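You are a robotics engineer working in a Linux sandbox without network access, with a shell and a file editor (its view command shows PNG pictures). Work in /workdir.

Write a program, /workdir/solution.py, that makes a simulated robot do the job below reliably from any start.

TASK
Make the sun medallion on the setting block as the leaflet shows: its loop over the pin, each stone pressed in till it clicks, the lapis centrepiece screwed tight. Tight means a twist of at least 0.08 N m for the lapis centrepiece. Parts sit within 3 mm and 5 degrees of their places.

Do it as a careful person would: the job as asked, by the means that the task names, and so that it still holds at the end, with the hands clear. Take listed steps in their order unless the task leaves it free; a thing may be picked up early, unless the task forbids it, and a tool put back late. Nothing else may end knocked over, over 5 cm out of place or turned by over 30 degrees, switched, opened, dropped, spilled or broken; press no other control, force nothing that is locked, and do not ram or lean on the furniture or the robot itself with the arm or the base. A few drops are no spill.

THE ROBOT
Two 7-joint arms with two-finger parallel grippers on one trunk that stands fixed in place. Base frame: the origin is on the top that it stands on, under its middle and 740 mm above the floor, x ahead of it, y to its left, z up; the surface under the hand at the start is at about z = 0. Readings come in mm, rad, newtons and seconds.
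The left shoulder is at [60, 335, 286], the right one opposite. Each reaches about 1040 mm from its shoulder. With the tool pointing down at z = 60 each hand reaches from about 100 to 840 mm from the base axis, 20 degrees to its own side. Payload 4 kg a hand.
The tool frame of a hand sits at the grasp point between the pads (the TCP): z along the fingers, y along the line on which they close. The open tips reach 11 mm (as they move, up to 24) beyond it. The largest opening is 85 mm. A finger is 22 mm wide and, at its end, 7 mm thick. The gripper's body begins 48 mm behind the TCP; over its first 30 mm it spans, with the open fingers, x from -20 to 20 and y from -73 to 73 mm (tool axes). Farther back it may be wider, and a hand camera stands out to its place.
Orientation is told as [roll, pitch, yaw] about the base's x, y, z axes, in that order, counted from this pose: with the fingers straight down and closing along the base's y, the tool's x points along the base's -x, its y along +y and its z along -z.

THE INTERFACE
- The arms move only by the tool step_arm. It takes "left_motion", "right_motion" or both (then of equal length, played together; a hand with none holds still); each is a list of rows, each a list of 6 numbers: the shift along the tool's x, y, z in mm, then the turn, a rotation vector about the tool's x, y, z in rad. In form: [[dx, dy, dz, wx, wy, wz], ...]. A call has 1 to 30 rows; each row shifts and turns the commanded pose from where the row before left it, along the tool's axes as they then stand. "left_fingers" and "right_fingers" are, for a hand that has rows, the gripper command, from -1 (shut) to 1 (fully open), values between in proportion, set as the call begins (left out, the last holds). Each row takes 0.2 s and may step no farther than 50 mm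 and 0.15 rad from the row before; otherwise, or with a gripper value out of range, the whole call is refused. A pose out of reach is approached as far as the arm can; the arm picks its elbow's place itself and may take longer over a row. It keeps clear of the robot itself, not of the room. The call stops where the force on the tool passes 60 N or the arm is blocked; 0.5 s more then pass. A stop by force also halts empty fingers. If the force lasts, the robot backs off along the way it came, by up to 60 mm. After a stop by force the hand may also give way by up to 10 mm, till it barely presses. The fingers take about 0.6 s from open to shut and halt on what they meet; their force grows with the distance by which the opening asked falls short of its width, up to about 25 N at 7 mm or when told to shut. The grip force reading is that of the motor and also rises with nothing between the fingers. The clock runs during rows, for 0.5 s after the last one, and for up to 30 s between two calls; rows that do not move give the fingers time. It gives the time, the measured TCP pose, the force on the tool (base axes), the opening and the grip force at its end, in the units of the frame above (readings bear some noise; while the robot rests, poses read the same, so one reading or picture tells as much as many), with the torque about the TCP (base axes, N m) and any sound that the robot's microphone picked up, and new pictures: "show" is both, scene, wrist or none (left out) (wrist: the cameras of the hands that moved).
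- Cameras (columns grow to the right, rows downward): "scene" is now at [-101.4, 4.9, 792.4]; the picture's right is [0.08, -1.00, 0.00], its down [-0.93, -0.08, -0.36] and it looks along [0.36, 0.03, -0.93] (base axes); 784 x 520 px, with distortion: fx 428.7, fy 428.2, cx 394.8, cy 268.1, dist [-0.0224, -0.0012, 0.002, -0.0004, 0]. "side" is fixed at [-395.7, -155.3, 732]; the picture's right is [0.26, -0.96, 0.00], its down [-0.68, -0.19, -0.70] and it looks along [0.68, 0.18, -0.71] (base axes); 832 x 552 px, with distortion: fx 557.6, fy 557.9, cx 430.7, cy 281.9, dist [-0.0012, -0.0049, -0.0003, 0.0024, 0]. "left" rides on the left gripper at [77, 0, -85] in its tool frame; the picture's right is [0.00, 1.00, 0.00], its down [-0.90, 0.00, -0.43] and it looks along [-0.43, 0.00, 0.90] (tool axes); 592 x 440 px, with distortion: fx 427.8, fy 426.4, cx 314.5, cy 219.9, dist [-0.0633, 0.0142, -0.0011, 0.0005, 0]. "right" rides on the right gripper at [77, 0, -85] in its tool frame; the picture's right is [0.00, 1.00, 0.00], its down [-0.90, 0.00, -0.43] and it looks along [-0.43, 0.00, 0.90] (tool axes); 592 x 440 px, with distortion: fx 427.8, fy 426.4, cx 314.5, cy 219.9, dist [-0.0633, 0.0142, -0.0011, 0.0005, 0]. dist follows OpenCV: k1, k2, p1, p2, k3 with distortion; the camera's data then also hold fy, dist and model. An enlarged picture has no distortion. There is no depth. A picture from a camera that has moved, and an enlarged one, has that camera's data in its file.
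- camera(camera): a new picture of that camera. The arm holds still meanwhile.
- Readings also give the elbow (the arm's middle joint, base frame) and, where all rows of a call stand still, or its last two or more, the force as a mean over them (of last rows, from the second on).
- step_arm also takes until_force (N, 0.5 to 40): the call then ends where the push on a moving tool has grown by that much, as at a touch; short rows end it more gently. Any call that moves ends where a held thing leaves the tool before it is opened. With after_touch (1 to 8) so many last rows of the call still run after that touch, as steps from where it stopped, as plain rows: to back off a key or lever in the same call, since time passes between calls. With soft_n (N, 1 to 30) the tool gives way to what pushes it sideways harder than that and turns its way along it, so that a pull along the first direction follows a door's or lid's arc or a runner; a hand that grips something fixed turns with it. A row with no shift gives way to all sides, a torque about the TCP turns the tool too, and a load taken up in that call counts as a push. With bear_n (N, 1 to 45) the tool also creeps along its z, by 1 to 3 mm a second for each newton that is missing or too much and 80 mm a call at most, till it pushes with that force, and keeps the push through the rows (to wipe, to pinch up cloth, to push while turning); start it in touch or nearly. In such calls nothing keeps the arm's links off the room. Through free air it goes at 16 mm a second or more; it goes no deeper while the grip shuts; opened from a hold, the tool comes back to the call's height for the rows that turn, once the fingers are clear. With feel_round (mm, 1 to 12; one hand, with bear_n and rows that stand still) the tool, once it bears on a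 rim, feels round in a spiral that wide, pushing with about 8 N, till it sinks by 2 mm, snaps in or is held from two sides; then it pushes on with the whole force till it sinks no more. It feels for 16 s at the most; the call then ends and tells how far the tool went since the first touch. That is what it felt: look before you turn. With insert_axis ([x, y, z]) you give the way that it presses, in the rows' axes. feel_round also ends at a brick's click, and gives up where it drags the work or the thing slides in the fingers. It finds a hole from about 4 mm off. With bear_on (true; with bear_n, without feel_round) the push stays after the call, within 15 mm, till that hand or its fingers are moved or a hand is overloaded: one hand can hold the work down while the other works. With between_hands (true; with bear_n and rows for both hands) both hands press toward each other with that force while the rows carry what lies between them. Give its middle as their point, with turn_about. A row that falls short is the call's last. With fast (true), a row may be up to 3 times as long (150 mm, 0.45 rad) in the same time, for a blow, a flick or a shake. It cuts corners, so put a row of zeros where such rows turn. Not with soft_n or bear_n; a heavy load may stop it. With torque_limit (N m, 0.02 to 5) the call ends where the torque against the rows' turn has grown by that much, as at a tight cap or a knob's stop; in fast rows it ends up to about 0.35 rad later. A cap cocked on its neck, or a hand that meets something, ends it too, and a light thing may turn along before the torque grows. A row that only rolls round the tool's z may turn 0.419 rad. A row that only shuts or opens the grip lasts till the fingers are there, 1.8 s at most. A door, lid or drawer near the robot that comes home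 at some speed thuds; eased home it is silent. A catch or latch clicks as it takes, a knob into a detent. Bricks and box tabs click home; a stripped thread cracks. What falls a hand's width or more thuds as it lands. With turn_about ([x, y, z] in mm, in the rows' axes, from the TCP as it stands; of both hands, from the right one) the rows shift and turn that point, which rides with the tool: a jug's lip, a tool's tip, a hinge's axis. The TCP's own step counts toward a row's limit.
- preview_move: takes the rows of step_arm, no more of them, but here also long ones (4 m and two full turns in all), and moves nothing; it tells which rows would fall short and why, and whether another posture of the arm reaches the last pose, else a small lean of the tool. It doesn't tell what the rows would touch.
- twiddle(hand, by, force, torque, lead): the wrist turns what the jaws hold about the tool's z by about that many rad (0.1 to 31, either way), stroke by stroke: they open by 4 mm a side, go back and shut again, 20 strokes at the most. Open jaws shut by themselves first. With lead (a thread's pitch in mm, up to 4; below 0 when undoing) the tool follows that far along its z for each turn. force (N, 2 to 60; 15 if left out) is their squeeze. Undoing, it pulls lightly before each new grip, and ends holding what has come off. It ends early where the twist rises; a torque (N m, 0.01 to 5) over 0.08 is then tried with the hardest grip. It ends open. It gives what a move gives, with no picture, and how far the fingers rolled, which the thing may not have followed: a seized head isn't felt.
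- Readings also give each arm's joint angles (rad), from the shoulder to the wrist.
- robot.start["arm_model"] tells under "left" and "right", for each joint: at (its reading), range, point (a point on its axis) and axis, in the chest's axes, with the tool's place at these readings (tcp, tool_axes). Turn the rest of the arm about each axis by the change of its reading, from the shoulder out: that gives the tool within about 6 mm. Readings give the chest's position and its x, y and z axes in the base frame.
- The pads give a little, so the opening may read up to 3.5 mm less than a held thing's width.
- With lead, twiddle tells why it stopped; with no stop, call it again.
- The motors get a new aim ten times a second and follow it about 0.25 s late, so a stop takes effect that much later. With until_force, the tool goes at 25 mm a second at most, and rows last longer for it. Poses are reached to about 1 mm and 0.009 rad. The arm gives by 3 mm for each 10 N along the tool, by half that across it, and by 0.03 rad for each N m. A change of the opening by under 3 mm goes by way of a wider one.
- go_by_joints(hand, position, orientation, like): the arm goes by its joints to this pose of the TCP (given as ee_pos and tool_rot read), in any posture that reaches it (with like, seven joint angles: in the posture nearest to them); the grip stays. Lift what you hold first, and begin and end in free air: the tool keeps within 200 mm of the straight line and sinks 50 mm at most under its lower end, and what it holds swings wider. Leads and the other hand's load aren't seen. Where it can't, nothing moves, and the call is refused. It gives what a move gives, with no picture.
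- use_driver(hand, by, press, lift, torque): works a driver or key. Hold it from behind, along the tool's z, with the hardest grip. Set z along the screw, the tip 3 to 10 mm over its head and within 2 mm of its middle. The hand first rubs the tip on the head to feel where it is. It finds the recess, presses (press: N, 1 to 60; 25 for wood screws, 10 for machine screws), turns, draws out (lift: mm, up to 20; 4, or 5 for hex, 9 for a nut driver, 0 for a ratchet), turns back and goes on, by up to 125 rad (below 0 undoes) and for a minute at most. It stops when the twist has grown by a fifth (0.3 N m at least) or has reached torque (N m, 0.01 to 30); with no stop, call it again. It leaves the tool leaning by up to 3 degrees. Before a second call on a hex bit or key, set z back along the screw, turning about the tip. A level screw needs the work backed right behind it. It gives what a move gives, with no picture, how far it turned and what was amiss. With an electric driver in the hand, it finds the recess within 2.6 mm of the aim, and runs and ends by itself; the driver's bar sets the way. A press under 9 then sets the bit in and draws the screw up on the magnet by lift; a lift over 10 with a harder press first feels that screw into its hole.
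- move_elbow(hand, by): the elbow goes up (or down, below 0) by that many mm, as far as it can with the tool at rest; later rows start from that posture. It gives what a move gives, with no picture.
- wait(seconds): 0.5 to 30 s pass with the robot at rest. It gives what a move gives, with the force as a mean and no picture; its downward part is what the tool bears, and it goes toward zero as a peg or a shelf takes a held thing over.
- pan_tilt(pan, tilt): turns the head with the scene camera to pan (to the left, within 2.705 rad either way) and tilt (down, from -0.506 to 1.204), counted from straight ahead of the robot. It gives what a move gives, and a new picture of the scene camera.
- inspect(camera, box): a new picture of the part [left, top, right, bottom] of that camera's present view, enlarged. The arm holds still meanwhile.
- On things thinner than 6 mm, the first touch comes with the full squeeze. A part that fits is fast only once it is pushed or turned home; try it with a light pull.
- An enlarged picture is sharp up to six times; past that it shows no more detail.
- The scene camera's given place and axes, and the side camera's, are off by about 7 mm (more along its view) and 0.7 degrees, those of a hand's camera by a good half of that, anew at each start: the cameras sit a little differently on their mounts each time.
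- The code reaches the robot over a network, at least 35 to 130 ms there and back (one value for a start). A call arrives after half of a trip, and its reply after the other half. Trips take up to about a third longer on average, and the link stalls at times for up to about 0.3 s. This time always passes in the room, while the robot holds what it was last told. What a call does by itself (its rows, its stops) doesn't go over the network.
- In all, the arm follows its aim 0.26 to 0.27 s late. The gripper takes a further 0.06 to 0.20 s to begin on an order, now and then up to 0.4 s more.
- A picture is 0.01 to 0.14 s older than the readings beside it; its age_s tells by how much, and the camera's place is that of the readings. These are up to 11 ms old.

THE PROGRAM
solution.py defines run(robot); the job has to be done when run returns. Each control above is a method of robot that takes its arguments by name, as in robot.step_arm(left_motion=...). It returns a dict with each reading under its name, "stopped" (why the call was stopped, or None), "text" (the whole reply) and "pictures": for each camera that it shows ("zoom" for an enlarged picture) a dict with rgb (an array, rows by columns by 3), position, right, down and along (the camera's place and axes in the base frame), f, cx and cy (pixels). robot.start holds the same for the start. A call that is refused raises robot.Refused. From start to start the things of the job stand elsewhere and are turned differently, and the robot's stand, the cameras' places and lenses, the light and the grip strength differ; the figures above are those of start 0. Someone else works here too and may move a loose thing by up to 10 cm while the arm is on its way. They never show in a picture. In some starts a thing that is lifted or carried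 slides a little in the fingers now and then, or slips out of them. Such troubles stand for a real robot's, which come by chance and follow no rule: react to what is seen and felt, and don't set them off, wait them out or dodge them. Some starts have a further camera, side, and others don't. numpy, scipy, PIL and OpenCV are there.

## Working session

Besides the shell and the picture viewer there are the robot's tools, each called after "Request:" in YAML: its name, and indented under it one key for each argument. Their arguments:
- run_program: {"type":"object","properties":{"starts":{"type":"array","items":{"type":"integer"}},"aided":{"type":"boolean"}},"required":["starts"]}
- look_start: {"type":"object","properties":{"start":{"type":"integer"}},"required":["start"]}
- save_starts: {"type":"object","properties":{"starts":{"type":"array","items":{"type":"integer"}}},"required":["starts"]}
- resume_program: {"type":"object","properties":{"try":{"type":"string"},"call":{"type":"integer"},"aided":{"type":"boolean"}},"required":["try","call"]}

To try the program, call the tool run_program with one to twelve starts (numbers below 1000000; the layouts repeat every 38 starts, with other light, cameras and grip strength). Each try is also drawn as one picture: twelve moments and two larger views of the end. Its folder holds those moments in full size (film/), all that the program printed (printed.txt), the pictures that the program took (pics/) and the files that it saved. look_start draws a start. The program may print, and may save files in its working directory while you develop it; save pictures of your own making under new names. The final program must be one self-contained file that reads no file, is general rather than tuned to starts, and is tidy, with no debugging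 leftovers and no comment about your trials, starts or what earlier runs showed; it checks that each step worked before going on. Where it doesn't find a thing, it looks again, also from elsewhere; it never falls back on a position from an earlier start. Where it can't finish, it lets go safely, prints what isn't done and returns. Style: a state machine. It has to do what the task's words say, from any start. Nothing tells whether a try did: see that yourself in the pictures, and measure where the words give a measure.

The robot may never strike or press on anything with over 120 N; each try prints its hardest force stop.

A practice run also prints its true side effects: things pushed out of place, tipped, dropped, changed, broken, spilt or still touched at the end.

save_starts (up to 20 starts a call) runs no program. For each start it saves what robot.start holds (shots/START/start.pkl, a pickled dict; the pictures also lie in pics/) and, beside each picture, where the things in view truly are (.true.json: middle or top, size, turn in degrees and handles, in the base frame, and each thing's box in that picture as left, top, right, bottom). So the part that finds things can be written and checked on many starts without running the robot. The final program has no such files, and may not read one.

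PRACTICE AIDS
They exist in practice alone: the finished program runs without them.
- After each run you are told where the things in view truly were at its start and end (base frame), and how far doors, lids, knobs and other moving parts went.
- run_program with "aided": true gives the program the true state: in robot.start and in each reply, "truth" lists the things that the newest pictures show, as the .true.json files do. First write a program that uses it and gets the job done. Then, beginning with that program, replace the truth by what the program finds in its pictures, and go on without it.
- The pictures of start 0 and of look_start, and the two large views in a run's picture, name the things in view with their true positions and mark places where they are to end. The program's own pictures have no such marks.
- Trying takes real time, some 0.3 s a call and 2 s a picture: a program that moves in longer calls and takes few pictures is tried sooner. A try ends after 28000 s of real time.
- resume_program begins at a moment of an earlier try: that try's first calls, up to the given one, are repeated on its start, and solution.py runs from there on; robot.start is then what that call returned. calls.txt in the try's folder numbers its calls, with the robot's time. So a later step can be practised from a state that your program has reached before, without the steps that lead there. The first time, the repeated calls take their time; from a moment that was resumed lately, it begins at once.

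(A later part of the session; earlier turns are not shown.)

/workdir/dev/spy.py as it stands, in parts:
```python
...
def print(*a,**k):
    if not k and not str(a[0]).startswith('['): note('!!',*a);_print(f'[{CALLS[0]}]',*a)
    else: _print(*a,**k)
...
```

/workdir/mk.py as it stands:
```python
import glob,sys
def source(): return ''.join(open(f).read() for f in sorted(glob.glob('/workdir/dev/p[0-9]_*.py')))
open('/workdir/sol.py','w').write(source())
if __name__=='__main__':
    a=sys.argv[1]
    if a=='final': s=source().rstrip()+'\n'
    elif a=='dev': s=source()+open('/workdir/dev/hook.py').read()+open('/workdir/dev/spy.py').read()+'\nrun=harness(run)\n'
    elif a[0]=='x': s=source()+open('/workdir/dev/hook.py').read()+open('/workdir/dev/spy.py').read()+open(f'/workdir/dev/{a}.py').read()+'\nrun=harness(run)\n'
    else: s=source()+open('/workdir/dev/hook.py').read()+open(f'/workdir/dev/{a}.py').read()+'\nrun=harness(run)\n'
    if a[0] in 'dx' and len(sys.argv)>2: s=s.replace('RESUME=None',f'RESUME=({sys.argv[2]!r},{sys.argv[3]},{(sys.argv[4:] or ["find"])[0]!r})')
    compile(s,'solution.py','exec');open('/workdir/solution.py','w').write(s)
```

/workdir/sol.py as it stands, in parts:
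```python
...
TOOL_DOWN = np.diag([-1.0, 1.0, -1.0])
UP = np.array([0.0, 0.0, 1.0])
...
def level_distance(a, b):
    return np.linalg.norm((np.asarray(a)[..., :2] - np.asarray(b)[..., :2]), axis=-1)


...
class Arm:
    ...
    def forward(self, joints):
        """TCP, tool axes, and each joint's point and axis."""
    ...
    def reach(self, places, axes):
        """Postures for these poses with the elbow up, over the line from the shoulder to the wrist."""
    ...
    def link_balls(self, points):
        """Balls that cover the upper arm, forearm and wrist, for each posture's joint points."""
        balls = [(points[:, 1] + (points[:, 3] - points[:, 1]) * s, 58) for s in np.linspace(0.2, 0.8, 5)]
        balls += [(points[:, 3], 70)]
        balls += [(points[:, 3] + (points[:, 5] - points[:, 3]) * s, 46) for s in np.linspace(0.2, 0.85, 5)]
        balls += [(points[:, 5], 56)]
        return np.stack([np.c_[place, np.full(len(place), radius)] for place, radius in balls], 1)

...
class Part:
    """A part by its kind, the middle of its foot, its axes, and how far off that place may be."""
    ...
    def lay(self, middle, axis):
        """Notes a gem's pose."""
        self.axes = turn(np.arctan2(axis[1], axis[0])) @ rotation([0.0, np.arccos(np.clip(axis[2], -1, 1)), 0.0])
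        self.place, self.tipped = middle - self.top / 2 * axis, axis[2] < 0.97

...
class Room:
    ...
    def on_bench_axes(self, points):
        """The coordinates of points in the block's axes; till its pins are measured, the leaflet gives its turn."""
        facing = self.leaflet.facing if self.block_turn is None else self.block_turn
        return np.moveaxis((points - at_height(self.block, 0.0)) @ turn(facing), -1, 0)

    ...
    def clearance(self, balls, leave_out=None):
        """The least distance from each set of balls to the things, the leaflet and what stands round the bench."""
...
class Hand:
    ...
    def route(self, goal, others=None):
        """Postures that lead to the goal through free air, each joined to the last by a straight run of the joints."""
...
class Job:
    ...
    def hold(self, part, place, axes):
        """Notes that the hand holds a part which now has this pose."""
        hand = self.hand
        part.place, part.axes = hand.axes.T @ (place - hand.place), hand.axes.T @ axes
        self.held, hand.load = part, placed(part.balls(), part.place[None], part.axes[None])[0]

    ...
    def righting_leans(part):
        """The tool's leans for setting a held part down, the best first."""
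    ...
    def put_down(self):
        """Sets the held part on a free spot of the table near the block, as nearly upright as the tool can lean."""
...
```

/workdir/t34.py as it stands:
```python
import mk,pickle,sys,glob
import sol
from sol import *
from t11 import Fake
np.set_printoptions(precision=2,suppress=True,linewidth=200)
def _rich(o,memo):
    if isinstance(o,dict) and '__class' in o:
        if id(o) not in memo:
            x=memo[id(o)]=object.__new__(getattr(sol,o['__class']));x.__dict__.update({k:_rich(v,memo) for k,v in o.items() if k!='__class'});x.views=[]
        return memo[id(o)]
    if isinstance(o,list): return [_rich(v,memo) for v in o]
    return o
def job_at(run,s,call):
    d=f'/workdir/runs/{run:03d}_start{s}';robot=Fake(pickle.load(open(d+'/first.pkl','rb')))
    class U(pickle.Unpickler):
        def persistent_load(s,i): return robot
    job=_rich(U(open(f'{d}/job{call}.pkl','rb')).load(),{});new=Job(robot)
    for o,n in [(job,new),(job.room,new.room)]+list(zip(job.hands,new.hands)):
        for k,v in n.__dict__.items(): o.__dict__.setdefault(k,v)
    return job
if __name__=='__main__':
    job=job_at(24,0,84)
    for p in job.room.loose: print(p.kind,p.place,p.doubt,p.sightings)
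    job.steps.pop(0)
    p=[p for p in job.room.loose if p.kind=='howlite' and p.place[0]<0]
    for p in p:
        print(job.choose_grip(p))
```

```bash
cd /workdir && ls runs/036_start29 | head -30 | tr '\n' ' '; sed -n '108,113p' runs/036_start29/calls.txt | cut -c1-600; ls runs/036_start29/film | tr '\n' ' '
```

```text
calls.txt film film.png first.pkl job114.pkl job130.pkl job145.pkl job147.pkl job149.pkl job151.pkl job153.pkl job173.pkl job191.pkl job204.pkl job206.pkl job229.pkl job31.pkl job49.pkl job64.pkl job67.pkl job82.pkl job94.pkl job96.pkl log.pkl pics printed.txt solution.py trace.txt 108 217.0 s step_arm
109 218.7 s step_arm
110 223.9 s go_by_joints
111 228.3 s go_by_joints
112 230.1 s step_arm
113 232.7 s wait
00_0s.png 01_27s.png 02_50s.png 03_78s.png 04_106s.png 05_134s.png 06_170s.png 07_215s.png 08_266s.png 09_332s.png 10_413s.png 11_571s.png 
```

```bash
cd /workdir && cat > t53.py <<'EOF'
from t34 import *
job=job_at(36,29,114);h=job.hands[1];room=job.room
print('leaflet',room.leaflet.foot,np.degrees(room.leaflet.facing),room.block,room.block_turn)
def pose(p,r): return np.array(p),Rotation.from_euler('xyz',r).as_matrix()@TOOL_DOWN
a=pose([141.1,132.9,105.9],[-0.002,-0.15,0.525]);b=pose([308.6,213.4,92.0],[0.031,0.576,-1.035])
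for p in (a,b):
    q,ok=h.arm.reach(*p);pts=h.arm.forward(q)[2][0];print(q,ok,'elbow',pts[3],'wrist',pts[5]);L=h.arm.link_balls(h.arm.forward(q)[2])[0]
    print([round(float(room.clearance(l[None,None])[0])) for l in L], np.array(room.on_bench_axes(L[:,:3])).T[[0,2,4,5]])
EOF
python3 t53.py; grep -n "^\[110\]" runs/036_start29/trace.txt | cut -c1-700
```

```text
leaflet [368.19 -43.74   0.  ] -45.072679883624765 [282.6  20.7  46. ] -0.7782432806989483
[[1.55 0.57 0.1  1.82 0.11 0.67 2.12]] [ True] elbow [  71.14 -103.68  640.42] wrist [100.95 110.3  411.95]
[137, 182, 227, 263, 286, 305, 355, 376, 395, 397, 373, 333] [[  60.66 -369.31  356.8 ]
 [  14.19 -319.7   463.16]
 [ -32.28 -270.1   569.51]
 [ -63.26 -237.03  640.42]]
[[ 0.55  0.87 -0.55  1.59 -0.23  0.52  1.4 ]] [ True] elbow [ 336.33 -167.69  558.61] wrist [386.45  63.4  351.35]
[87, 95, 104, 111, 99, 71, 121, 141, 155, 158, 162, 155] [[ 108.49 -345.15  340.44]
 [ 131.75 -251.88  422.25]
 [ 155.01 -158.62  504.07]
 [ 170.52  -96.44  558.61]]
194:[110]   go_by r t223.9 p[308.6, 213.4, 92.0] r[0.031, 0.576, -1.035] F[-0.1, -0.4, 0.8] T[0.02, 0.04, -0.02] g0.0/35.6 q7 0.778  stopped (right hand): the arm was blocked (upper arm on something outside); the commanded pose is now the measured one ['the right upper arm leant on something, up to 40 N', 'hardest press of base, trunk or arm so far: 35 N', 'stops so far: 1']
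```

View /workdir/runs/036_start29/film/07_215s.png

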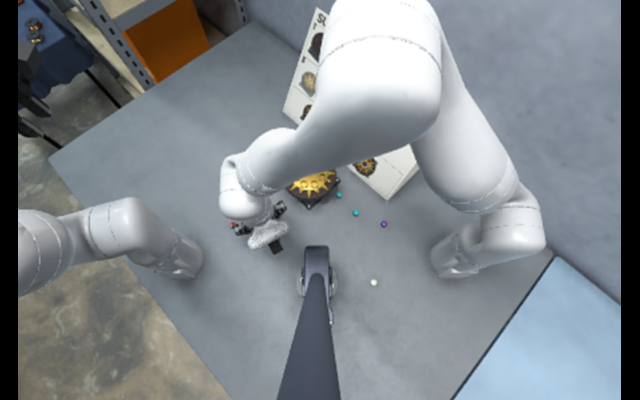

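```bash
cd /workdir && cat > t53.py <<'EOF'
from t34 import *
job=job_at(36,29,114);h=job.hand=job.hands[1];room=job.room
def pose(p,r): return np.array(p),Rotation.from_euler('xyz',r).as_matrix()@TOOL_DOWN
h.place,h.axes=pose([151.9,138.6,26.8],[-0.004,-0.148,0.525]);h.gap=16.
part=Part('howlite',np.zeros(3),1.);part.lay(np.array([157.74,142.62,7.5]),-UP)
room.loose=[p for p in room.loose if level_distance(p.middle,part.middle)>15]
job.hold(part,part.place,part.axes)
h.place,h.axes=pose([141.1,132.9,105.9],[-0.002,-0.15,0.525]);h.joints=h.arm.reach(h.place,h.axes)[0][0];h.aim,h.aim_axes=h.place,h.axes
h.refused=[]
def travel(p,a,q,r=0):
    print('goal',p,q,Rotation.from_matrix(a@TOOL_DOWN).as_euler('xyz'));w=h.route(q);print(w)
    for s in np.linspace(h.joints,w[0],11):
        t,ax,pts,_=h.arm.forward(s);L=h.arm.link_balls(pts)[0]
        print(t[0],Rotation.from_matrix(ax[0]@TOOL_DOWN).as_euler('xyz'),'q7 %.2f'%s[6],'elbow',pts[0,3],'min link',min(round(float(room.clearance(l[None,None])[0])) for l in L))
    sys.exit()
h.travel=travel;print(job.righting_leans(part));job.put_down()
EOF
python3 t53.py
```

```text
[np.float64(1.35), np.float64(1.1475), np.float64(0.999), np.float64(0.8505)]
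goal [449.09 181.96 100.51] [ 0.79  0.92 -0.04  2.12  0.23 -1.05  0.01] [-0.    1.15 -2.09]
[array([ 0.78,  0.76, -0.05,  2.14,  0.25, -0.9 ,  0.01]), array([ 0.79,  0.92, -0.04,  2.12,  0.23, -1.05,  0.01])]
[141.1  132.89 105.9 ] [-0.   -0.15  0.53] q7 2.12 elbow [  71.14 -103.68  640.42] min link 137
[171.65 154.16  94.84] [ 0.13 -0.18  0.26] q7 1.91 elbow [ 88.98 -98.63 636.12] min link 135
[203.02 172.41  87.59] [ 0.27 -0.16 -0.  ] q7 1.70 elbow [107.64 -95.1  631.7 ] min link 132
[234.91 187.39  84.15] [ 0.4  -0.09 -0.25] q7 1.49 elbow [126.97 -93.18 627.16] min link 129
[267.04 198.85  84.5 ] [ 0.51  0.03 -0.48] q7 1.28 elbow [146.83 -92.96 622.5 ] min link 126
[299.11 206.58  88.57] [ 0.59  0.19 -0.69] q7 1.06 elbow [167.07 -94.5  617.72] min link 123
[330.87 210.36  96.28] [ 0.63  0.37 -0.88] q7 0.85 elbow [187.52 -97.87 612.83] min link 119
[362.04 209.99 107.52] [ 0.63  0.57 -1.07] q7 0.64 elbow [ 208.02 -103.09  607.82] min link 116
[392.33 205.25 122.12] [ 0.58  0.78 -1.28] q7 0.43 elbow [ 228.38 -110.19  602.7 ] min link 112
[421.46 195.95 139.88] [ 0.43  0.98 -1.56] q7 0.22 elbow [ 248.45 -119.17  597.47] min link 108
[449.1  181.93 160.54] [ 0.08  1.15 -2.01] q7 0.01 elbow [ 268.02 -130.03  592.13] min link 96
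```

```bash
cd /workdir && cat mk.py && wc -l dev/p*.py && python3 mk.py final && wc -l solution.py
```

```text
import glob,sys
def source(): return ''.join(open(f).read() for f in sorted(glob.glob('/workdir/dev/p[0-9]_*.py')))
open('/workdir/sol.py','w').write(source())
if __name__=='__main__':
    a=sys.argv[1]
    if a=='final': s=source().rstrip()+'\n'
    elif a=='dev': s=source()+open('/workdir/dev/hook.py').read()+open('/workdir/dev/spy.py').read()+'\nrun=harness(run)\n'
    elif a[0]=='x': s=source()+open('/workdir/dev/hook.py').read()+open('/workdir/dev/spy.py').read()+open(f'/workdir/dev/{a}.py').read()+'\nrun=harness(run)\n'
    else: s=source()+open('/workdir/dev/hook.py').read()+open(f'/workdir/dev/{a}.py').read()+'\nrun=harness(run)\n'
    if a[0] in 'dx' and len(sys.argv)>2: s=s.replace('RESUME=None',f'RESUME=({sys.argv[2]!r},{sys.argv[3]},{(sys.argv[4:] or ["find"])[0]!r})')
    compile(s,'solution.py','exec');open('/workdir/solution.py','w').write(s)
   120 dev/p1_head.py
   271 dev/p2_vision.py
   350 dev/p3_fit.py
   124 dev/p4_body.py
   478 dev/p5_plan.py
   954 dev/p6_job.py
  2297 total
2297 solution.py
```

```bash
cd /workdir && cat dev/p6_job.py
```

```text
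# ---------------------------------------------------------------------------- the job

class Hopeless(Exception):
    """The job can't be finished."""


class Grip:
    """A hand's pose for gripping a part, the opening on the way there, and the way back from it."""

    def __init__(self, hand, place, axes, joints, gap, back):
        self.hand, self.place, self.axes, self.joints, self.gap, self.back = hand, place, axes, joints, gap, back

    def resembles(self, other):
        """Whether the fingers stand much alike in both."""
        return np.linalg.norm(self.place - other.place) < 15 and np.abs((self.axes * other.axes).sum(0)).min() > 0.96


# Kinds of grip in the order of preference: the tool's lean, how far the part sits from the middle of the pads,
# by how much the fingers open wider than the part, and the clearance that the arm needs.
GRIP_STYLES = ((0.0, 0, 11, 4.0), (0.0, 6, 10, 3.0), (0.0, 6, 6, 1.5), (0.2, 0, 10, 3.0), (0.2, 6, 8, 2.0),
               (0.35, 0, 10, 3.0), (0.35, 6, 8, 2.0), (0.5, 5, 8, 2.0), (0.62, 5, 6, 0.5), (0.62, 8, 6, 0.5))
LEAST_ROOM = -2.0     # the clearance at which a grip is still tried, gently, where there is no better one
MOST_LEAN = (-0.6, 1.35)   # how far the tool can lean near the table, with its camera down and up

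YAWS = np.arange(24) * np.pi / 12
HOVER = 80.0          # distance from which a grip is approached
HEAD_DOUBT = 25.0     # how far off a place seen from the head may be
GEM_FIT = 0.35        # the least fit at which a gem is taken to be there
TABLE_MIDDLE, TABLE_HALF = np.array([220.0, 0.0, 0.0]), 540.0

# Where a hand looks at a place from: its roll, its height and how far it stands aside.
STANDS = ((2.1, 135, 25), (0.7, 195, -45), (-0.7, 130, -25), (-2.1, 185, 45))


class Job:
    """The state machine: each state is a method that does its step and returns the next state."""

    def __init__(self, robot):
        self.robot, self.room = robot, Room()
        self.mishaps = (Trouble, robot.Refused, ValueError, cv2.error)   # the last two come from fits that break down
        self.hands = [Hand(robot, name, self.room) for name in ("left", "right")]
        self.hands[0].other, self.hands[1].other = self.hands[::-1]
        self.hand = self.hands[0]          # the hand at work
        self.steps = [("plate", None), *SEATS, ("lapis", None)]
        self.part, self.grip = None, None  # the loose part that is being fetched, and how
        self.held = None                   # the part in the hand, with its pose in the tool frame
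        self.last_held_at = None           # where it was when the fingers last showed it
        self.head_shift = np.zeros(3)      # correction of the head camera's place
        self.in_doubt = False              # whether what has been set must be looked over
        self.popped = 0                    # how many of the stones that were set have come loose
        self.trail = None                  # points near which a missing part should lie
        self.falls = {}                    # for each kind of part that left the fingers, the way along which it did
        self.others = 0                    # how many of its kind were known when a part went missing
        self.first_looks = []              # the searches that are made at once for it
        self.searches = []                 # the searches that are left for the present step, if no part is known
        self.unseen = np.zeros((0, 3))     # spots of the bench that the present search hasn't seen
        self.phantoms = []                 # what was taken for a part and a closer look didn't confirm
        self.setbacks, self.trips = 0, 0   # in the present step
        self.failed = []                   # the grips that didn't get hold of a part, in the present step

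    @property
    def kind(self):
        return self.steps[0][0]

    def work(self):
        state, patience = self.survey, 80
        try:
            while state is not None:
                try:
                    state = state()
                except self.mishaps as trouble:
                    print(f"Setback: {trouble}")
                    state, self.setbacks, patience = self.recover, self.setbacks + 1, patience - 1
                    if self.setbacks > 20 or patience == 0:
                        raise Hopeless("too much went wrong") from trouble
        except Hopeless as reason:
            print(f"Stopping: {reason}")
            self.give_up()
        self.withdraw()

    # ------------------------------------------------------------------------ looking

    def head_view(self, picture):
        """A view from the head, with the robot masked."""
        view = View(dict(picture, position=np.array(picture["position"]) + self.head_shift))
        view.hide_balls(np.concatenate([MAST_BALLS[:-1]] + [hand.balls() for hand in self.hands]) + [0, 0, 0, 6])
        return view

    def take_in(self, view, middle, half, step, doubt, with_plate=False):
        """Notes the loose parts that a view shows and the spots of the bench that it covers."""
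        room = self.room
        room.hide_in(view)
        if with_plate and self.kind == "plate":
            self.note_plate(view, middle, half, doubt)
        room.take_in(view, middle, half, step, doubt)
        room.loose = [part for part in room.loose if part.kind == "plate" or not self.refuted(part)]
        near, far = [view.sees(view.project(self.unseen[:, None] + radius * radial(YAWS[::3]))).mean(1) for radius in (6, 20)]
        self.unseen = self.unseen[(near < 1) | (far < 0.5) | (np.abs(self.unseen - middle)[:, :2].max(1) > half - 15)]

    def refuted(self, part):
        """Whether the like of it was looked for there in vain: once for a glimpse from afar, else twice."""
        vain = sum(part.kind == other.kind and level_distance(part.place, other.place) < 12 for other in self.phantoms)
        return vain >= (1 if part.doubt >= HEAD_DOUBT or part.kind is None else 2)

    def note_plate(self, view, middle, half, doubt):
        """Looks for the loose plate in a view of the bench."""
        found = find_plate(view, middle, half)
        if found is None or not self.room.on_bench(found[0]):
            return
        plate = next((part for part in self.room.loose if part.kind == "plate"), None)
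        if plate is None:
            plate = Part("plate", found[0], doubt)
            self.room.loose.append(plate)
        pose = measure_plate(view, *found) if doubt < HEAD_DOUBT else None
        plate.place, plate.axes = pose or (found[0], turn(found[1]))
        plate.doubt, plate.propped = 1.0 if pose else max(doubt, 10.0), False

    def look_round(self, hand, middle, half):
        """Takes a picture with a hand's camera and notes the parts that it shows."""
        self.take_in(hand.look(), middle, half, 1.0, 4.0, True)

    def look_from_head(self, enlarged):
        """Looks the bench over with the head camera; if enlarged, in four tiles."""
        room = self.room
        for hand in self.hands:
            hand.park()
        picture = self.robot.pan_tilt(pan=0.0, tilt=1.204)["pictures"]["scene"]
        view = self.head_view(picture)
        room.leaflet, room.bumped = find_leaflet(view, room.block) or room.leaflet, False
        self.take_in(view, TABLE_MIDDLE, TABLE_HALF, 1.5, HEAD_DOUBT, True)
        for corner in 0.45 * np.array(list(np.ndindex(2, 2))) if enlarged else []:
            box = np.r_[corner, corner + 0.55] * np.tile(picture["rgb"].shape[1::-1], 2)
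            view = self.head_view(self.robot.inspect(camera="scene", box=np.int32(box).tolist())["pictures"]["zoom"])
            self.take_in(view, TABLE_MIDDLE, TABLE_HALF, 1.5, HEAD_DOUBT)

    def peer_at(self, spot):
        """Looks at a spot of the table with whichever hand's camera best sees it; tells whether one could."""
        axes = np.array([tool_axes(yaw, lean) for lean in (0.0, 0.45, -0.45) for yaw in YAWS[::2]])
        places = spot - axes @ (CAMERA_AT + 270 * CAMERA_AXES[:, 2] + [25, 0, 0])
        options = []
        for hand in self.hands:
            joints, room = hand.try_poses(places, axes, [0])
            sight = hand.sight(Part("lapis", spot, 0.0), places, axes)
            worth = np.minimum(sight, 20) / 4 - hand.effort(joints) - 3 * np.abs(axes[:, 2, 0]) - 2 * hand.parked
            options += [(worth[i], hand, i, joints[i]) for i in np.flatnonzero((room > 15) & (sight > -2))]
        for _, hand, i, joints in sorted(options, key=lambda option: -option[0])[:4]:
            try:
                hand.travel(places[i], axes[i], joints)
            except NoWay:
                continue
            self.hand = hand
            self.look_round(hand, spot, 200)
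            return True
        return False

    def look_from(self, centre, roll, height, aside):
        """A picture of a place from one side with the hand at work; None if it can't get there."""
        hand = self.hand
        axes = tool_axes(np.arctan2(*(hand.arm.shoulder - centre)[1::-1]) + roll + 0.1 * self.setbacks)
        places = at_height(centre, height) + np.outer([1, 0.5, 0], axes @ [0.4 * (height - 135), aside, 0])
        joints, clear = hand.try_poses(places, np.array([axes] * 3), [0])
        if clear.max() < 15:
            return None
        best = np.argmax(clear >= 15)
        hand.travel(places[best], axes, joints[best])
        hand.settle()
        return hand.look()

    def stands(self):
        """The stands for looking, in the order that suits the wrist."""
        return STANDS if self.hand.joints[6] < 0 else STANDS[::-1]

    def views_round(self, centre):
        """Pictures of a place from as many sides as a hand can get to, with the leaflet masked."""
        for _ in self.hands:
            self.hand.set_gap(FULL_GAP)
            views = [view for stand in self.stands() if (view := self.look_from(centre, *stand)) is not None]
            if len(views) > 1:
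                for view in views:
                    view.hide(self.room.leaflet.corners(6))
                return views
            self.hand = self.hand.other
        raise Trouble("no hand can look from several sides")

    # ------------------------------------------------------------------------ getting ready

    def survey(self):
        """Finds the block and the leaflet, folds the arms away and looks the bench over."""
        room = self.room
        for hand in self.hands:
            if not hand.parked:
                hand.draw_in()
        for pan in (0.0, -0.5, 0.5):
            view = self.head_view(self.robot.pan_tilt(pan=pan, tilt=1.15)["pictures"]["scene"])
            room.block = find_block(view, np.array([300.0, 0.0]), 420)
            room.leaflet = None if room.block is None else find_leaflet(view, room.block)
            if room.leaflet is not None:
                self.look_from_head(False)
                return self.calibrate
        raise Hopeless("the setting block and the leaflet weren't found")

    def calibrate(self):
        """Measures the block, its pins and a hand camera's mounting error, from four sides; one hand at a time."""
        room = self.room
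        plates = [part.place for part in room.loose if part.kind == "plate"] or [room.block]
        self.hand = hand = max((hand for hand in self.hands if not hand.calibrated),
                               key=lambda hand: level_distance(hand.arm.shoulder, plates[0]))
        centre, views = room.block, []
        for stand in self.stands():
            view = self.look_from(centre, *stand)
            if view is None:
                continue
            views.append(view)
            if len(views) == 1 and room.block_turn is None:
                centre = find_block(views[0], centre, 150)
                if centre is None:
                    raise Trouble(f"the {hand.name} camera doesn't show the block")
        if len(views) < 3:
            raise Trouble(f"the {hand.name} hand can't look at the block from enough sides")
        mount, centre, fit = fit_mount(views, centre)
        bearing, clearness = find_pins(views, centre)
        if fit < 0.5 or clearness < 1.2:
            raise Trouble(f"the {hand.name} camera doesn't show the block clearly")
        hand.mount, hand.calibrated = mount, True
        if room.block_turn is None:
            self.head_shift = centre - room.block
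            for part in room.loose + room.outlines:
                part.place = part.place + self.head_shift
            room.leaflet.foot += self.head_shift
        room.block, room.block_turn = centre, bearing
        for view in views:
            self.take_in(view, centre, 230, 1.2, 4.0)
        return self.next_step() if hand.other.calibrated else self.calibrate

    # ------------------------------------------------------------------------ searching for a part

    def candidates(self):
        """The loose parts that would do for the present step: one on the block, else the surest and handiest first."""
        def cost(part):
            way = level_distance(part.place, self.hand.arm.shoulder) + 0.5 * level_distance(part.place, self.room.block)
            failures = sum(level_distance(grip.place, part.place) < 25 for grip in self.failed)
            return way - 5000 * part.propped + 600 * (part.sightings < 2 and part.doubt > 5) + 150 * failures

        return sorted((part for part in self.room.loose if part.kind == self.kind), key=cost)

    def bench_spots(self):
        """Spots all over the bench where a gem could lie."""
        spots = at_height(self.room.block, 8.0) + grid((500, 580), 20.0, turn(self.room.block_turn).T[:2])
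        balls = np.c_[spots, np.zeros(len(spots))][:, None]
        fixed = np.concatenate([MAST_BALLS] + [hand.arm.column_balls() for hand in self.hands])
        return spots[self.room.on_bench(spots) & (self.room.clearance(balls) > 7) & (ball_gap(balls, fixed) > 4)]

    def plan_searches(self):
        """Lists the searches for the present step's part, the most promising first."""
        fell = self.kind in self.falls
        self.trail, self.first_looks, self.unseen = self.falls.get(self.kind, self.room.block[None]), [], self.bench_spots()
        guesses, sweeps = [partial(self.guess, 200.0)] * 3 * fell, [partial(self.sweep, np.inf)] * 14
        self.searches = [*guesses, self.search_from_head, *guesses, *sweeps, self.search_block,
                         *[partial(self.guess, np.inf)] * 6, self.search_anew, *guesses, *sweeps, *guesses, *sweeps,
                         self.search_from_head]

    def miss(self, *trail, fell=False):
        """Sets out to look for a part that went missing, or fell, along these points."""
        trail = np.concatenate([np.linspace(a, b, 8) for a, b in zip(trail, trail[1:] + trail[-1:])])
        if fell:
            self.falls[self.kind], self.room.outlines = trail, []
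            self.plan_searches()
        self.trail, self.others, self.unseen = trail, len(self.candidates()), self.bench_spots()
        self.first_looks = [partial(self.sweep, 120.0)] * 4
< truncated lines 270-640 >
...lf.room.block + height * UP - axes @ self.held.place, axes

    def lay_plate(self):
        """Lowers the plate onto the block with its loop over the pin."""
        hand, room = self.hand, self.room
        place, axes = self.plate_grip(28)
        joints, clear = hand.try_poses(place, axes, [0])
        if clear[0] < 0:
            raise Trouble("the plate can't be brought over the block in this grip")
        hand.travel(place, axes, joints[0], 28)
        hand.settle()
        for _ in range(4):
            self.measure_held_plate()
            hand.go(*self.plate_grip(12), step=5.0, rest=1)
            self.check_hold()
            hand.lower(self.plate_grip(-5)[0], 4.0)
            self.measure_held_plate()
            place, axes = self.held_pose()
            if place[2] < BLOCK_TOP + 1.5 and axes[2, 2] > np.cos(0.04):
                break
            hand.go(hand.aim + 14 * UP, step=5.0, rest=2)
        else:
            raise Trouble("the plate doesn't go down over the pins")
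        room.plate = self.let_go(11)
        hand.go(hand.aim + 40 * UP, step=10.0, rest=1)
        return self.check_plate

    def check_plate(self):
        """Looks whether the plate lies flat in its place."""
        room = self.room
        room.plate.place = at_height(room.plate.place, BLOCK_TOP)
        room.plate.axes = turn(np.arctan2(room.plate.axes[1, 0], room.plate.axes[0, 0]))
        if not self.measure_medallion(self.hand.look()):
            room.plate = None
            self.miss(room.block, fell=True)
            raise Trouble("the plate doesn't lie in its place")
        return self.step_done()

    def measure_medallion(self, view):
        """Measures the plate on the block, where it has a little play; tells whether it is in its place."""
        room = self.room
        place, axes, fit = fit_plate(view, room.plate.place, room.plate.axes, False, (2.5, 1.2, 0.7))
        twist = wrap(np.arctan2(axes[1, 0], axes[0, 0]) - room.block_turn)
        if fit < 0.35 or level_distance(place, room.block) > 2.8 or abs(twist) > np.radians(4.5):
            return False
        room.plate.place, room.plate.axes = place, axes
        return True

    def seat_axes(self, seat):
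        """Upright tool axes for working at a seat: the fingers close toward the plate's middle, clear of its neighbours."""
        bearing = np.arctan2(*(seat - self.room.plate.place)[1::-1])
        return np.array([tool_axes(bearing + side + nudge) for side in (-np.pi / 2, np.pi / 2) for nudge in (0, -0.13, 0.13)])

    def ways_to_set(self, hand, foot):
        """The tool's poses for setting the present gem, whose foot is there in the tool frame.

        Gives the places over the goal, the axes, the postures there and the clearances.
        """
        lapis = self.kind == "lapis"
        goal = self.target()[0] + lapis * (THREAD_START - HUB_TOP) * UP
        axes = np.array([tool_axes(yaw) for yaw in YAWS]) if lapis else self.seat_axes(goal)
        places, lift = goal - axes @ foot, BLOCK_TOP + STUD_TOP + 14 - goal[2]
        return places + lift * UP, axes, *hand.try_poses(places, axes, [lift, 0], 34 if lapis else 22, self.room.plate)

    def carry_gem(self):
        """Brings the held gem over its place, with the fingers turned clear of what is already there."""
        hand, lapis = self.hand, self.held.kind == "lapis"
        places, axes, joints, clear = self.ways_to_set(hand, self.held.place)
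        if clear.max() <= LEAST_ROOM:
            return self.put_down
        # For the lapis the wrist's roll must have room for the strokes.
        worth = -np.abs(joints[:, 6] + hand.arm.side) if lapis else np.minimum(clear, 5) - hand.effort(joints) / 2
        best = np.argmax(np.where(clear > LEAST_ROOM, worth, -np.inf))
        hand.travel(places[best], axes[best], joints[best], 30.0)
        self.check_hold()
        return self.start_thread if lapis else self.press_stone

    def misfit(self, height=None):
        """Looks at the held gem and its place in one picture; gives the level shift that brings it there.

        A height tells how far over the block its foot is known to stand.
        """
        hand, gem = self.hand, self.held
        self.check_hold()
        view = hand.look()
        if not self.measure_medallion(view):
            self.in_doubt = True
            raise Trouble("the plate isn't seen in its place")
        view.clear[:] = 255
        foot = self.held_pose()[0] if height is None else at_height(self.held_pose()[0], BLOCK_TOP + height)
        middle, _ = fit_gem(view, gem.kind, foot + gem.top / 2 * UP, (6.0, 0.8), hand.axes.T[:2])
        self.hold(gem, middle - gem.top / 2 * UP, np.eye(3))
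        return at_height(self.target()[0] - middle, 0.0)

    def foot_height(self):
        return self.held_pose()[0][2] - BLOCK_TOP

    def over_target(self, height):
        """The TCP's place that brings the held gem's foot this high over the block, above its place."""
        return at_height(self.target()[0], BLOCK_TOP + height) - self.hand.aim_axes @ self.held.place

    def press_stone(self):
        """Lines the stone up with its cup and presses it in till it clicks."""
        hand = self.hand
        hand.go(self.over_target(SEAT_RIM + 5), step=8.0, rest=2)
        aim = hand.place + self.misfit()
        hand.heard("snap")
        for _ in range(4):
            if level_distance(aim, hand.aim) > 0.7:
                hand.go(at_height(aim, self.over_target(SEAT_RIM + 3)[2]), rest=1)
            hand.lower(at_height(aim, self.over_target(SEAT_FLOOR - 6)[2]), 6.0)
            self.check_hold()
            in_cup = self.foot_height() < SEAT_RIM - 2
            if in_cup and "snap" not in hand.sounds:
                hand.lower(hand.aim - 9 * UP, 14.0)
            if in_cup or "snap" in hand.sounds:
                break
            aim = aim + self.misfit(SEAT_RIM)
            hand.go(hand.aim + 5 * UP)
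        else:
            raise Trouble(f"the {self.kind} doesn't go into its cup")
        stone = self.let_go(6)
        hand.go(hand.aim + 32 * UP, step=11.0)
        return self.set_in(stone) if hand.heard("snap") else partial(self.press_home, stone, False)

    def press_home(self, stone, seen_upright):
        """Presses a stone that lies in its cup till it clicks. One that doesn't is looked at, and taken out if askew."""
        stone.place, stone.axes = self.target()[0], np.eye(3)
        for force in (12.0, 22.0):
            proud = self.press_on(stone, force)
            if self.hand.heard("snap"):
                return self.set_in(stone)
        if seen_upright and proud < 0.5:
            print(f"The {stone.kind} sits fully down, but its click wasn't heard.")
            return self.set_in(stone)
        if seen_upright:
            stone.propped = True
            self.room.loose.append(stone)
        else:
            self.miss(stone.middle, fell=True)
        raise Trouble(f"the {stone.kind} gives no click")

    def set_in(self, gem):
        gem.place, gem.axes, gem.step = self.target()[0], np.eye(3), self.steps[0]
        self.room.fitted.append(gem)
        return self.step_done() if gem.kind != "lapis" else self.tighten

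    def press_on(self, gem, force):
        """Presses on a gem of the medallion with the shut fingertips; gives how far it stood above its place."""
        axes = self.seat_axes(gem.place)
        place = gem.place + (gem.top + tip_reach(0)) * UP
        for hand in (self.hand, self.hand.other):
            joints, clear = hand.try_poses(np.tile(place, (len(axes), 1)), axes, [20, 0], 0.0, gem)
            if clear.max() > LEAST_ROOM:
                break
        else:
            raise Trouble(f"no hand can press on the {gem.kind}")
        best = np.argmax(np.minimum(clear, 5) - hand.effort(joints) / 2)
        self.hand = hand
        hand.set_gap(0.0)
        hand.travel(place + 20 * UP, axes[best], joints[best], 20.0)
        hand.lower(place - 8 * UP, 3.0)
        proud = hand.place[2] - place[2]
        if force and "snap" not in hand.sounds:
            hand.lower(hand.aim - 16 * UP, force)
        hand.go(place + 30 * UP, step=11.0)
        return proud

    def mend(self):
        """Presses on the stones, from the last one outward, while one that was heard to come loose hasn't clicked."""
        stones = [gem for gem in self.room.fitted if gem.kind != "lapis"]
        self.popped += sum(hand.heard("pop") for hand in self.hands)
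        for stone in sorted(stones, key=lambda stone: level_distance(stone.place, stones[-1].place)):
            if self.popped > 0 and self.room.plate is not None:
                self.press_on(stone, 18.0)
                self.popped -= self.hand.heard("snap")
        self.in_doubt, self.popped = self.in_doubt or self.popped > 0, 0
        return self.find if self.steps and not self.in_doubt else self.inspect

    def start_thread(self):
        """Sets the lapis on the stud and gives it a first turn."""
        hand = self.hand
        hand.go(self.over_target(STUD_TOP + 5), step=8.0, rest=2)
        aim = hand.place + self.misfit()
        for _ in range(5):
            hand.go(at_height(aim, self.over_target(STUD_TOP + 3)[2]), rest=1)
            hand.lower(at_height(aim, self.over_target(HUB_TOP)[2]), 4.0)
            shift = self.misfit()
            if np.linalg.norm(shift) < 0.9:
                break
            aim = aim + shift
            hand.go(hand.aim + 4 * UP)
        else:
            raise Trouble("the lapis doesn't go onto the stud")
        hand.go(hand.aim - 0.7 * UP)
        next_state = self.set_in(self.release())
        self.twiddle(2 * np.pi, 1.0)
        return next_state

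    def twiddle(self, by, lead):
        """Turns the lapis stroke by stroke; tells whether it came to take the torque."""
        hand = self.hand
        hand.read(self.robot.twiddle(hand=hand.name, by=by, force=20.0, torque=TIGHT_TORQUE, lead=lead))
        hand.aim, hand.aim_axes = hand.place, hand.axes
        return bool(hand.stopped) and "torque asked" in hand.stopped

    def turning_place(self):
        """The TCP's place for turning the lapis, with the fingertips above the stones."""
        return at_height(self.room.plate.place, BLOCK_TOP + SEAT_FLOOR + 16.5 + tip_reach(28))

    def tighten(self):
        """Screws the lapis down till it takes the torque, and feels that it is down."""
        hand = self.hand
        for _ in range(3):
            hand.move(self.turning_place(), rest=2)
            if self.twiddle(20.0, 0.2):
                hand.go(hand.aim + 45 * UP, step=11.0)
                if self.press_on(self.room.fitted[-1], 0.0) > 2.0:
                    raise Trouble("the lapis sticks before it is down")
                return self.step_done()
        raise Trouble("the lapis doesn't come tight")

    def unscrew(self):
        """Takes the lapis off the stud, so that it can be set anew."""
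        hand, lapis = self.hand, self.room.fitted[-1]
        hand.set_gap(lapis.width + 10)
        place, axes = self.turning_place() + 2 * UP, np.array([tool_axes(yaw) for yaw in YAWS])
        joints, clear = hand.try_poses(np.tile(place, (len(axes), 1)), axes, [40, 0], None, lapis)
        best = np.argmax(np.where(clear > LEAST_ROOM, -np.abs(joints[:, 6] + hand.arm.side), -np.inf))
        hand.travel(place + 40 * UP, axes[best], joints[best], 40.0)
        if not hand.lower(place, 4.0):
            self.twiddle(-24.0, -1.0)
            hand.set_gap(0.0)
        self.room.fitted.pop()
        self.hold(lapis, hand.place - (self.turning_place() - lapis.place), np.eye(3))
        self.last_held_at = self.room.block
        hand.move(hand.aim + 30 * UP, until_force=3.0)
        return self.recover

    def inspect(self):
        """Looks the medallion over; a part that isn't in its place is done again."""
        room = self.room
        self.hand.set_gap(FULL_GAP)
        plate_seen, missing = False, room.fitted
        for stand in self.stands():
            view = self.look_from(room.block, *stand) if missing or not plate_seen else None
            if view is not None:
                plate_seen |= self.measure_medallion(view)
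                missing = [gem for gem in missing if kind_at(view, gem.place + (gem.top - 3) * UP, 4.0) != gem.kind]
        self.in_doubt = False
        if plate_seen:
            self.steps[:0] = [gem.step for gem in missing]
            room.fitted = [gem for gem in room.fitted if gem not in missing]
        elif self.steps:
            self.steps.insert(0, ("plate", None))
            room.plate = None
        else:
            raise Hopeless("the medallion isn't seen in its place")
        if missing or not plate_seen:
            self.miss(room.block, fell=True)
            raise Trouble(f"the {self.kind} has left its place")
        if self.steps:
            return self.find
        print("The medallion is finished.")
        return None

    def withdraw(self):
        try:
            for hand in self.hands:
                hand.park()
        except self.mishaps as trouble:
            print(f"An arm stays over the table: {trouble}")

    # ------------------------------------------------------------------------ when things go wrong

    def rise(self):
        """Draws the hand back to where it is clear of everything on the table."""
        hand = self.hand
        if hand.place[2] < 110:
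            back = -hand.aim_axes[:, 2] if self.held is None and hand.place[2] < 70 else UP
            hand.move(hand.aim + back * min(HOVER, (115 - hand.place[2]) / back[2]), step=10.0)

    def recover(self):
        """Gets the hand clear, empty, and takes the present step up again."""
        hand = self.hand
        if not all(hand.calibrated for hand in self.hands):
            return self.survey if self.room.block_turn is None else self.calibrate
        if self.steps and self.kind == "lapis" and any(gem.kind == "lapis" for gem in self.room.fitted):
            self.rise()
            return self.unscrew
        self.in_doubt |= self.room.plate is not None and self.setbacks % 4 == 0
        if self.held is not None:
            hand.set_gap(0.0)
            if not hand.holding:
                self.miss(self.last_held_at, self.release().middle, fell=True)
                hand.read(self.robot.wait(seconds=2.0))
        self.rise()
        return self.mend if self.held is None else self.put_down

    def give_up(self):
        """Sets down what is held, gets the hands clear and tells what isn't done."""
        try:
            self.rise()
            if self.held is not None and self.hand.holding:
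                self.put_down()
        except (Hopeless, *self.mishaps):
            if self.held is not None:
                self.hand.move(at_height(self.hand.aim, 15.0), step=6.0, until_force=3.0)
                self.let_go(11)
            self.rise()
        print("Not done: " + (", ".join(kind for kind, _ in self.steps) or "the last check"))


def run(robot):
    Job(robot).work()
```

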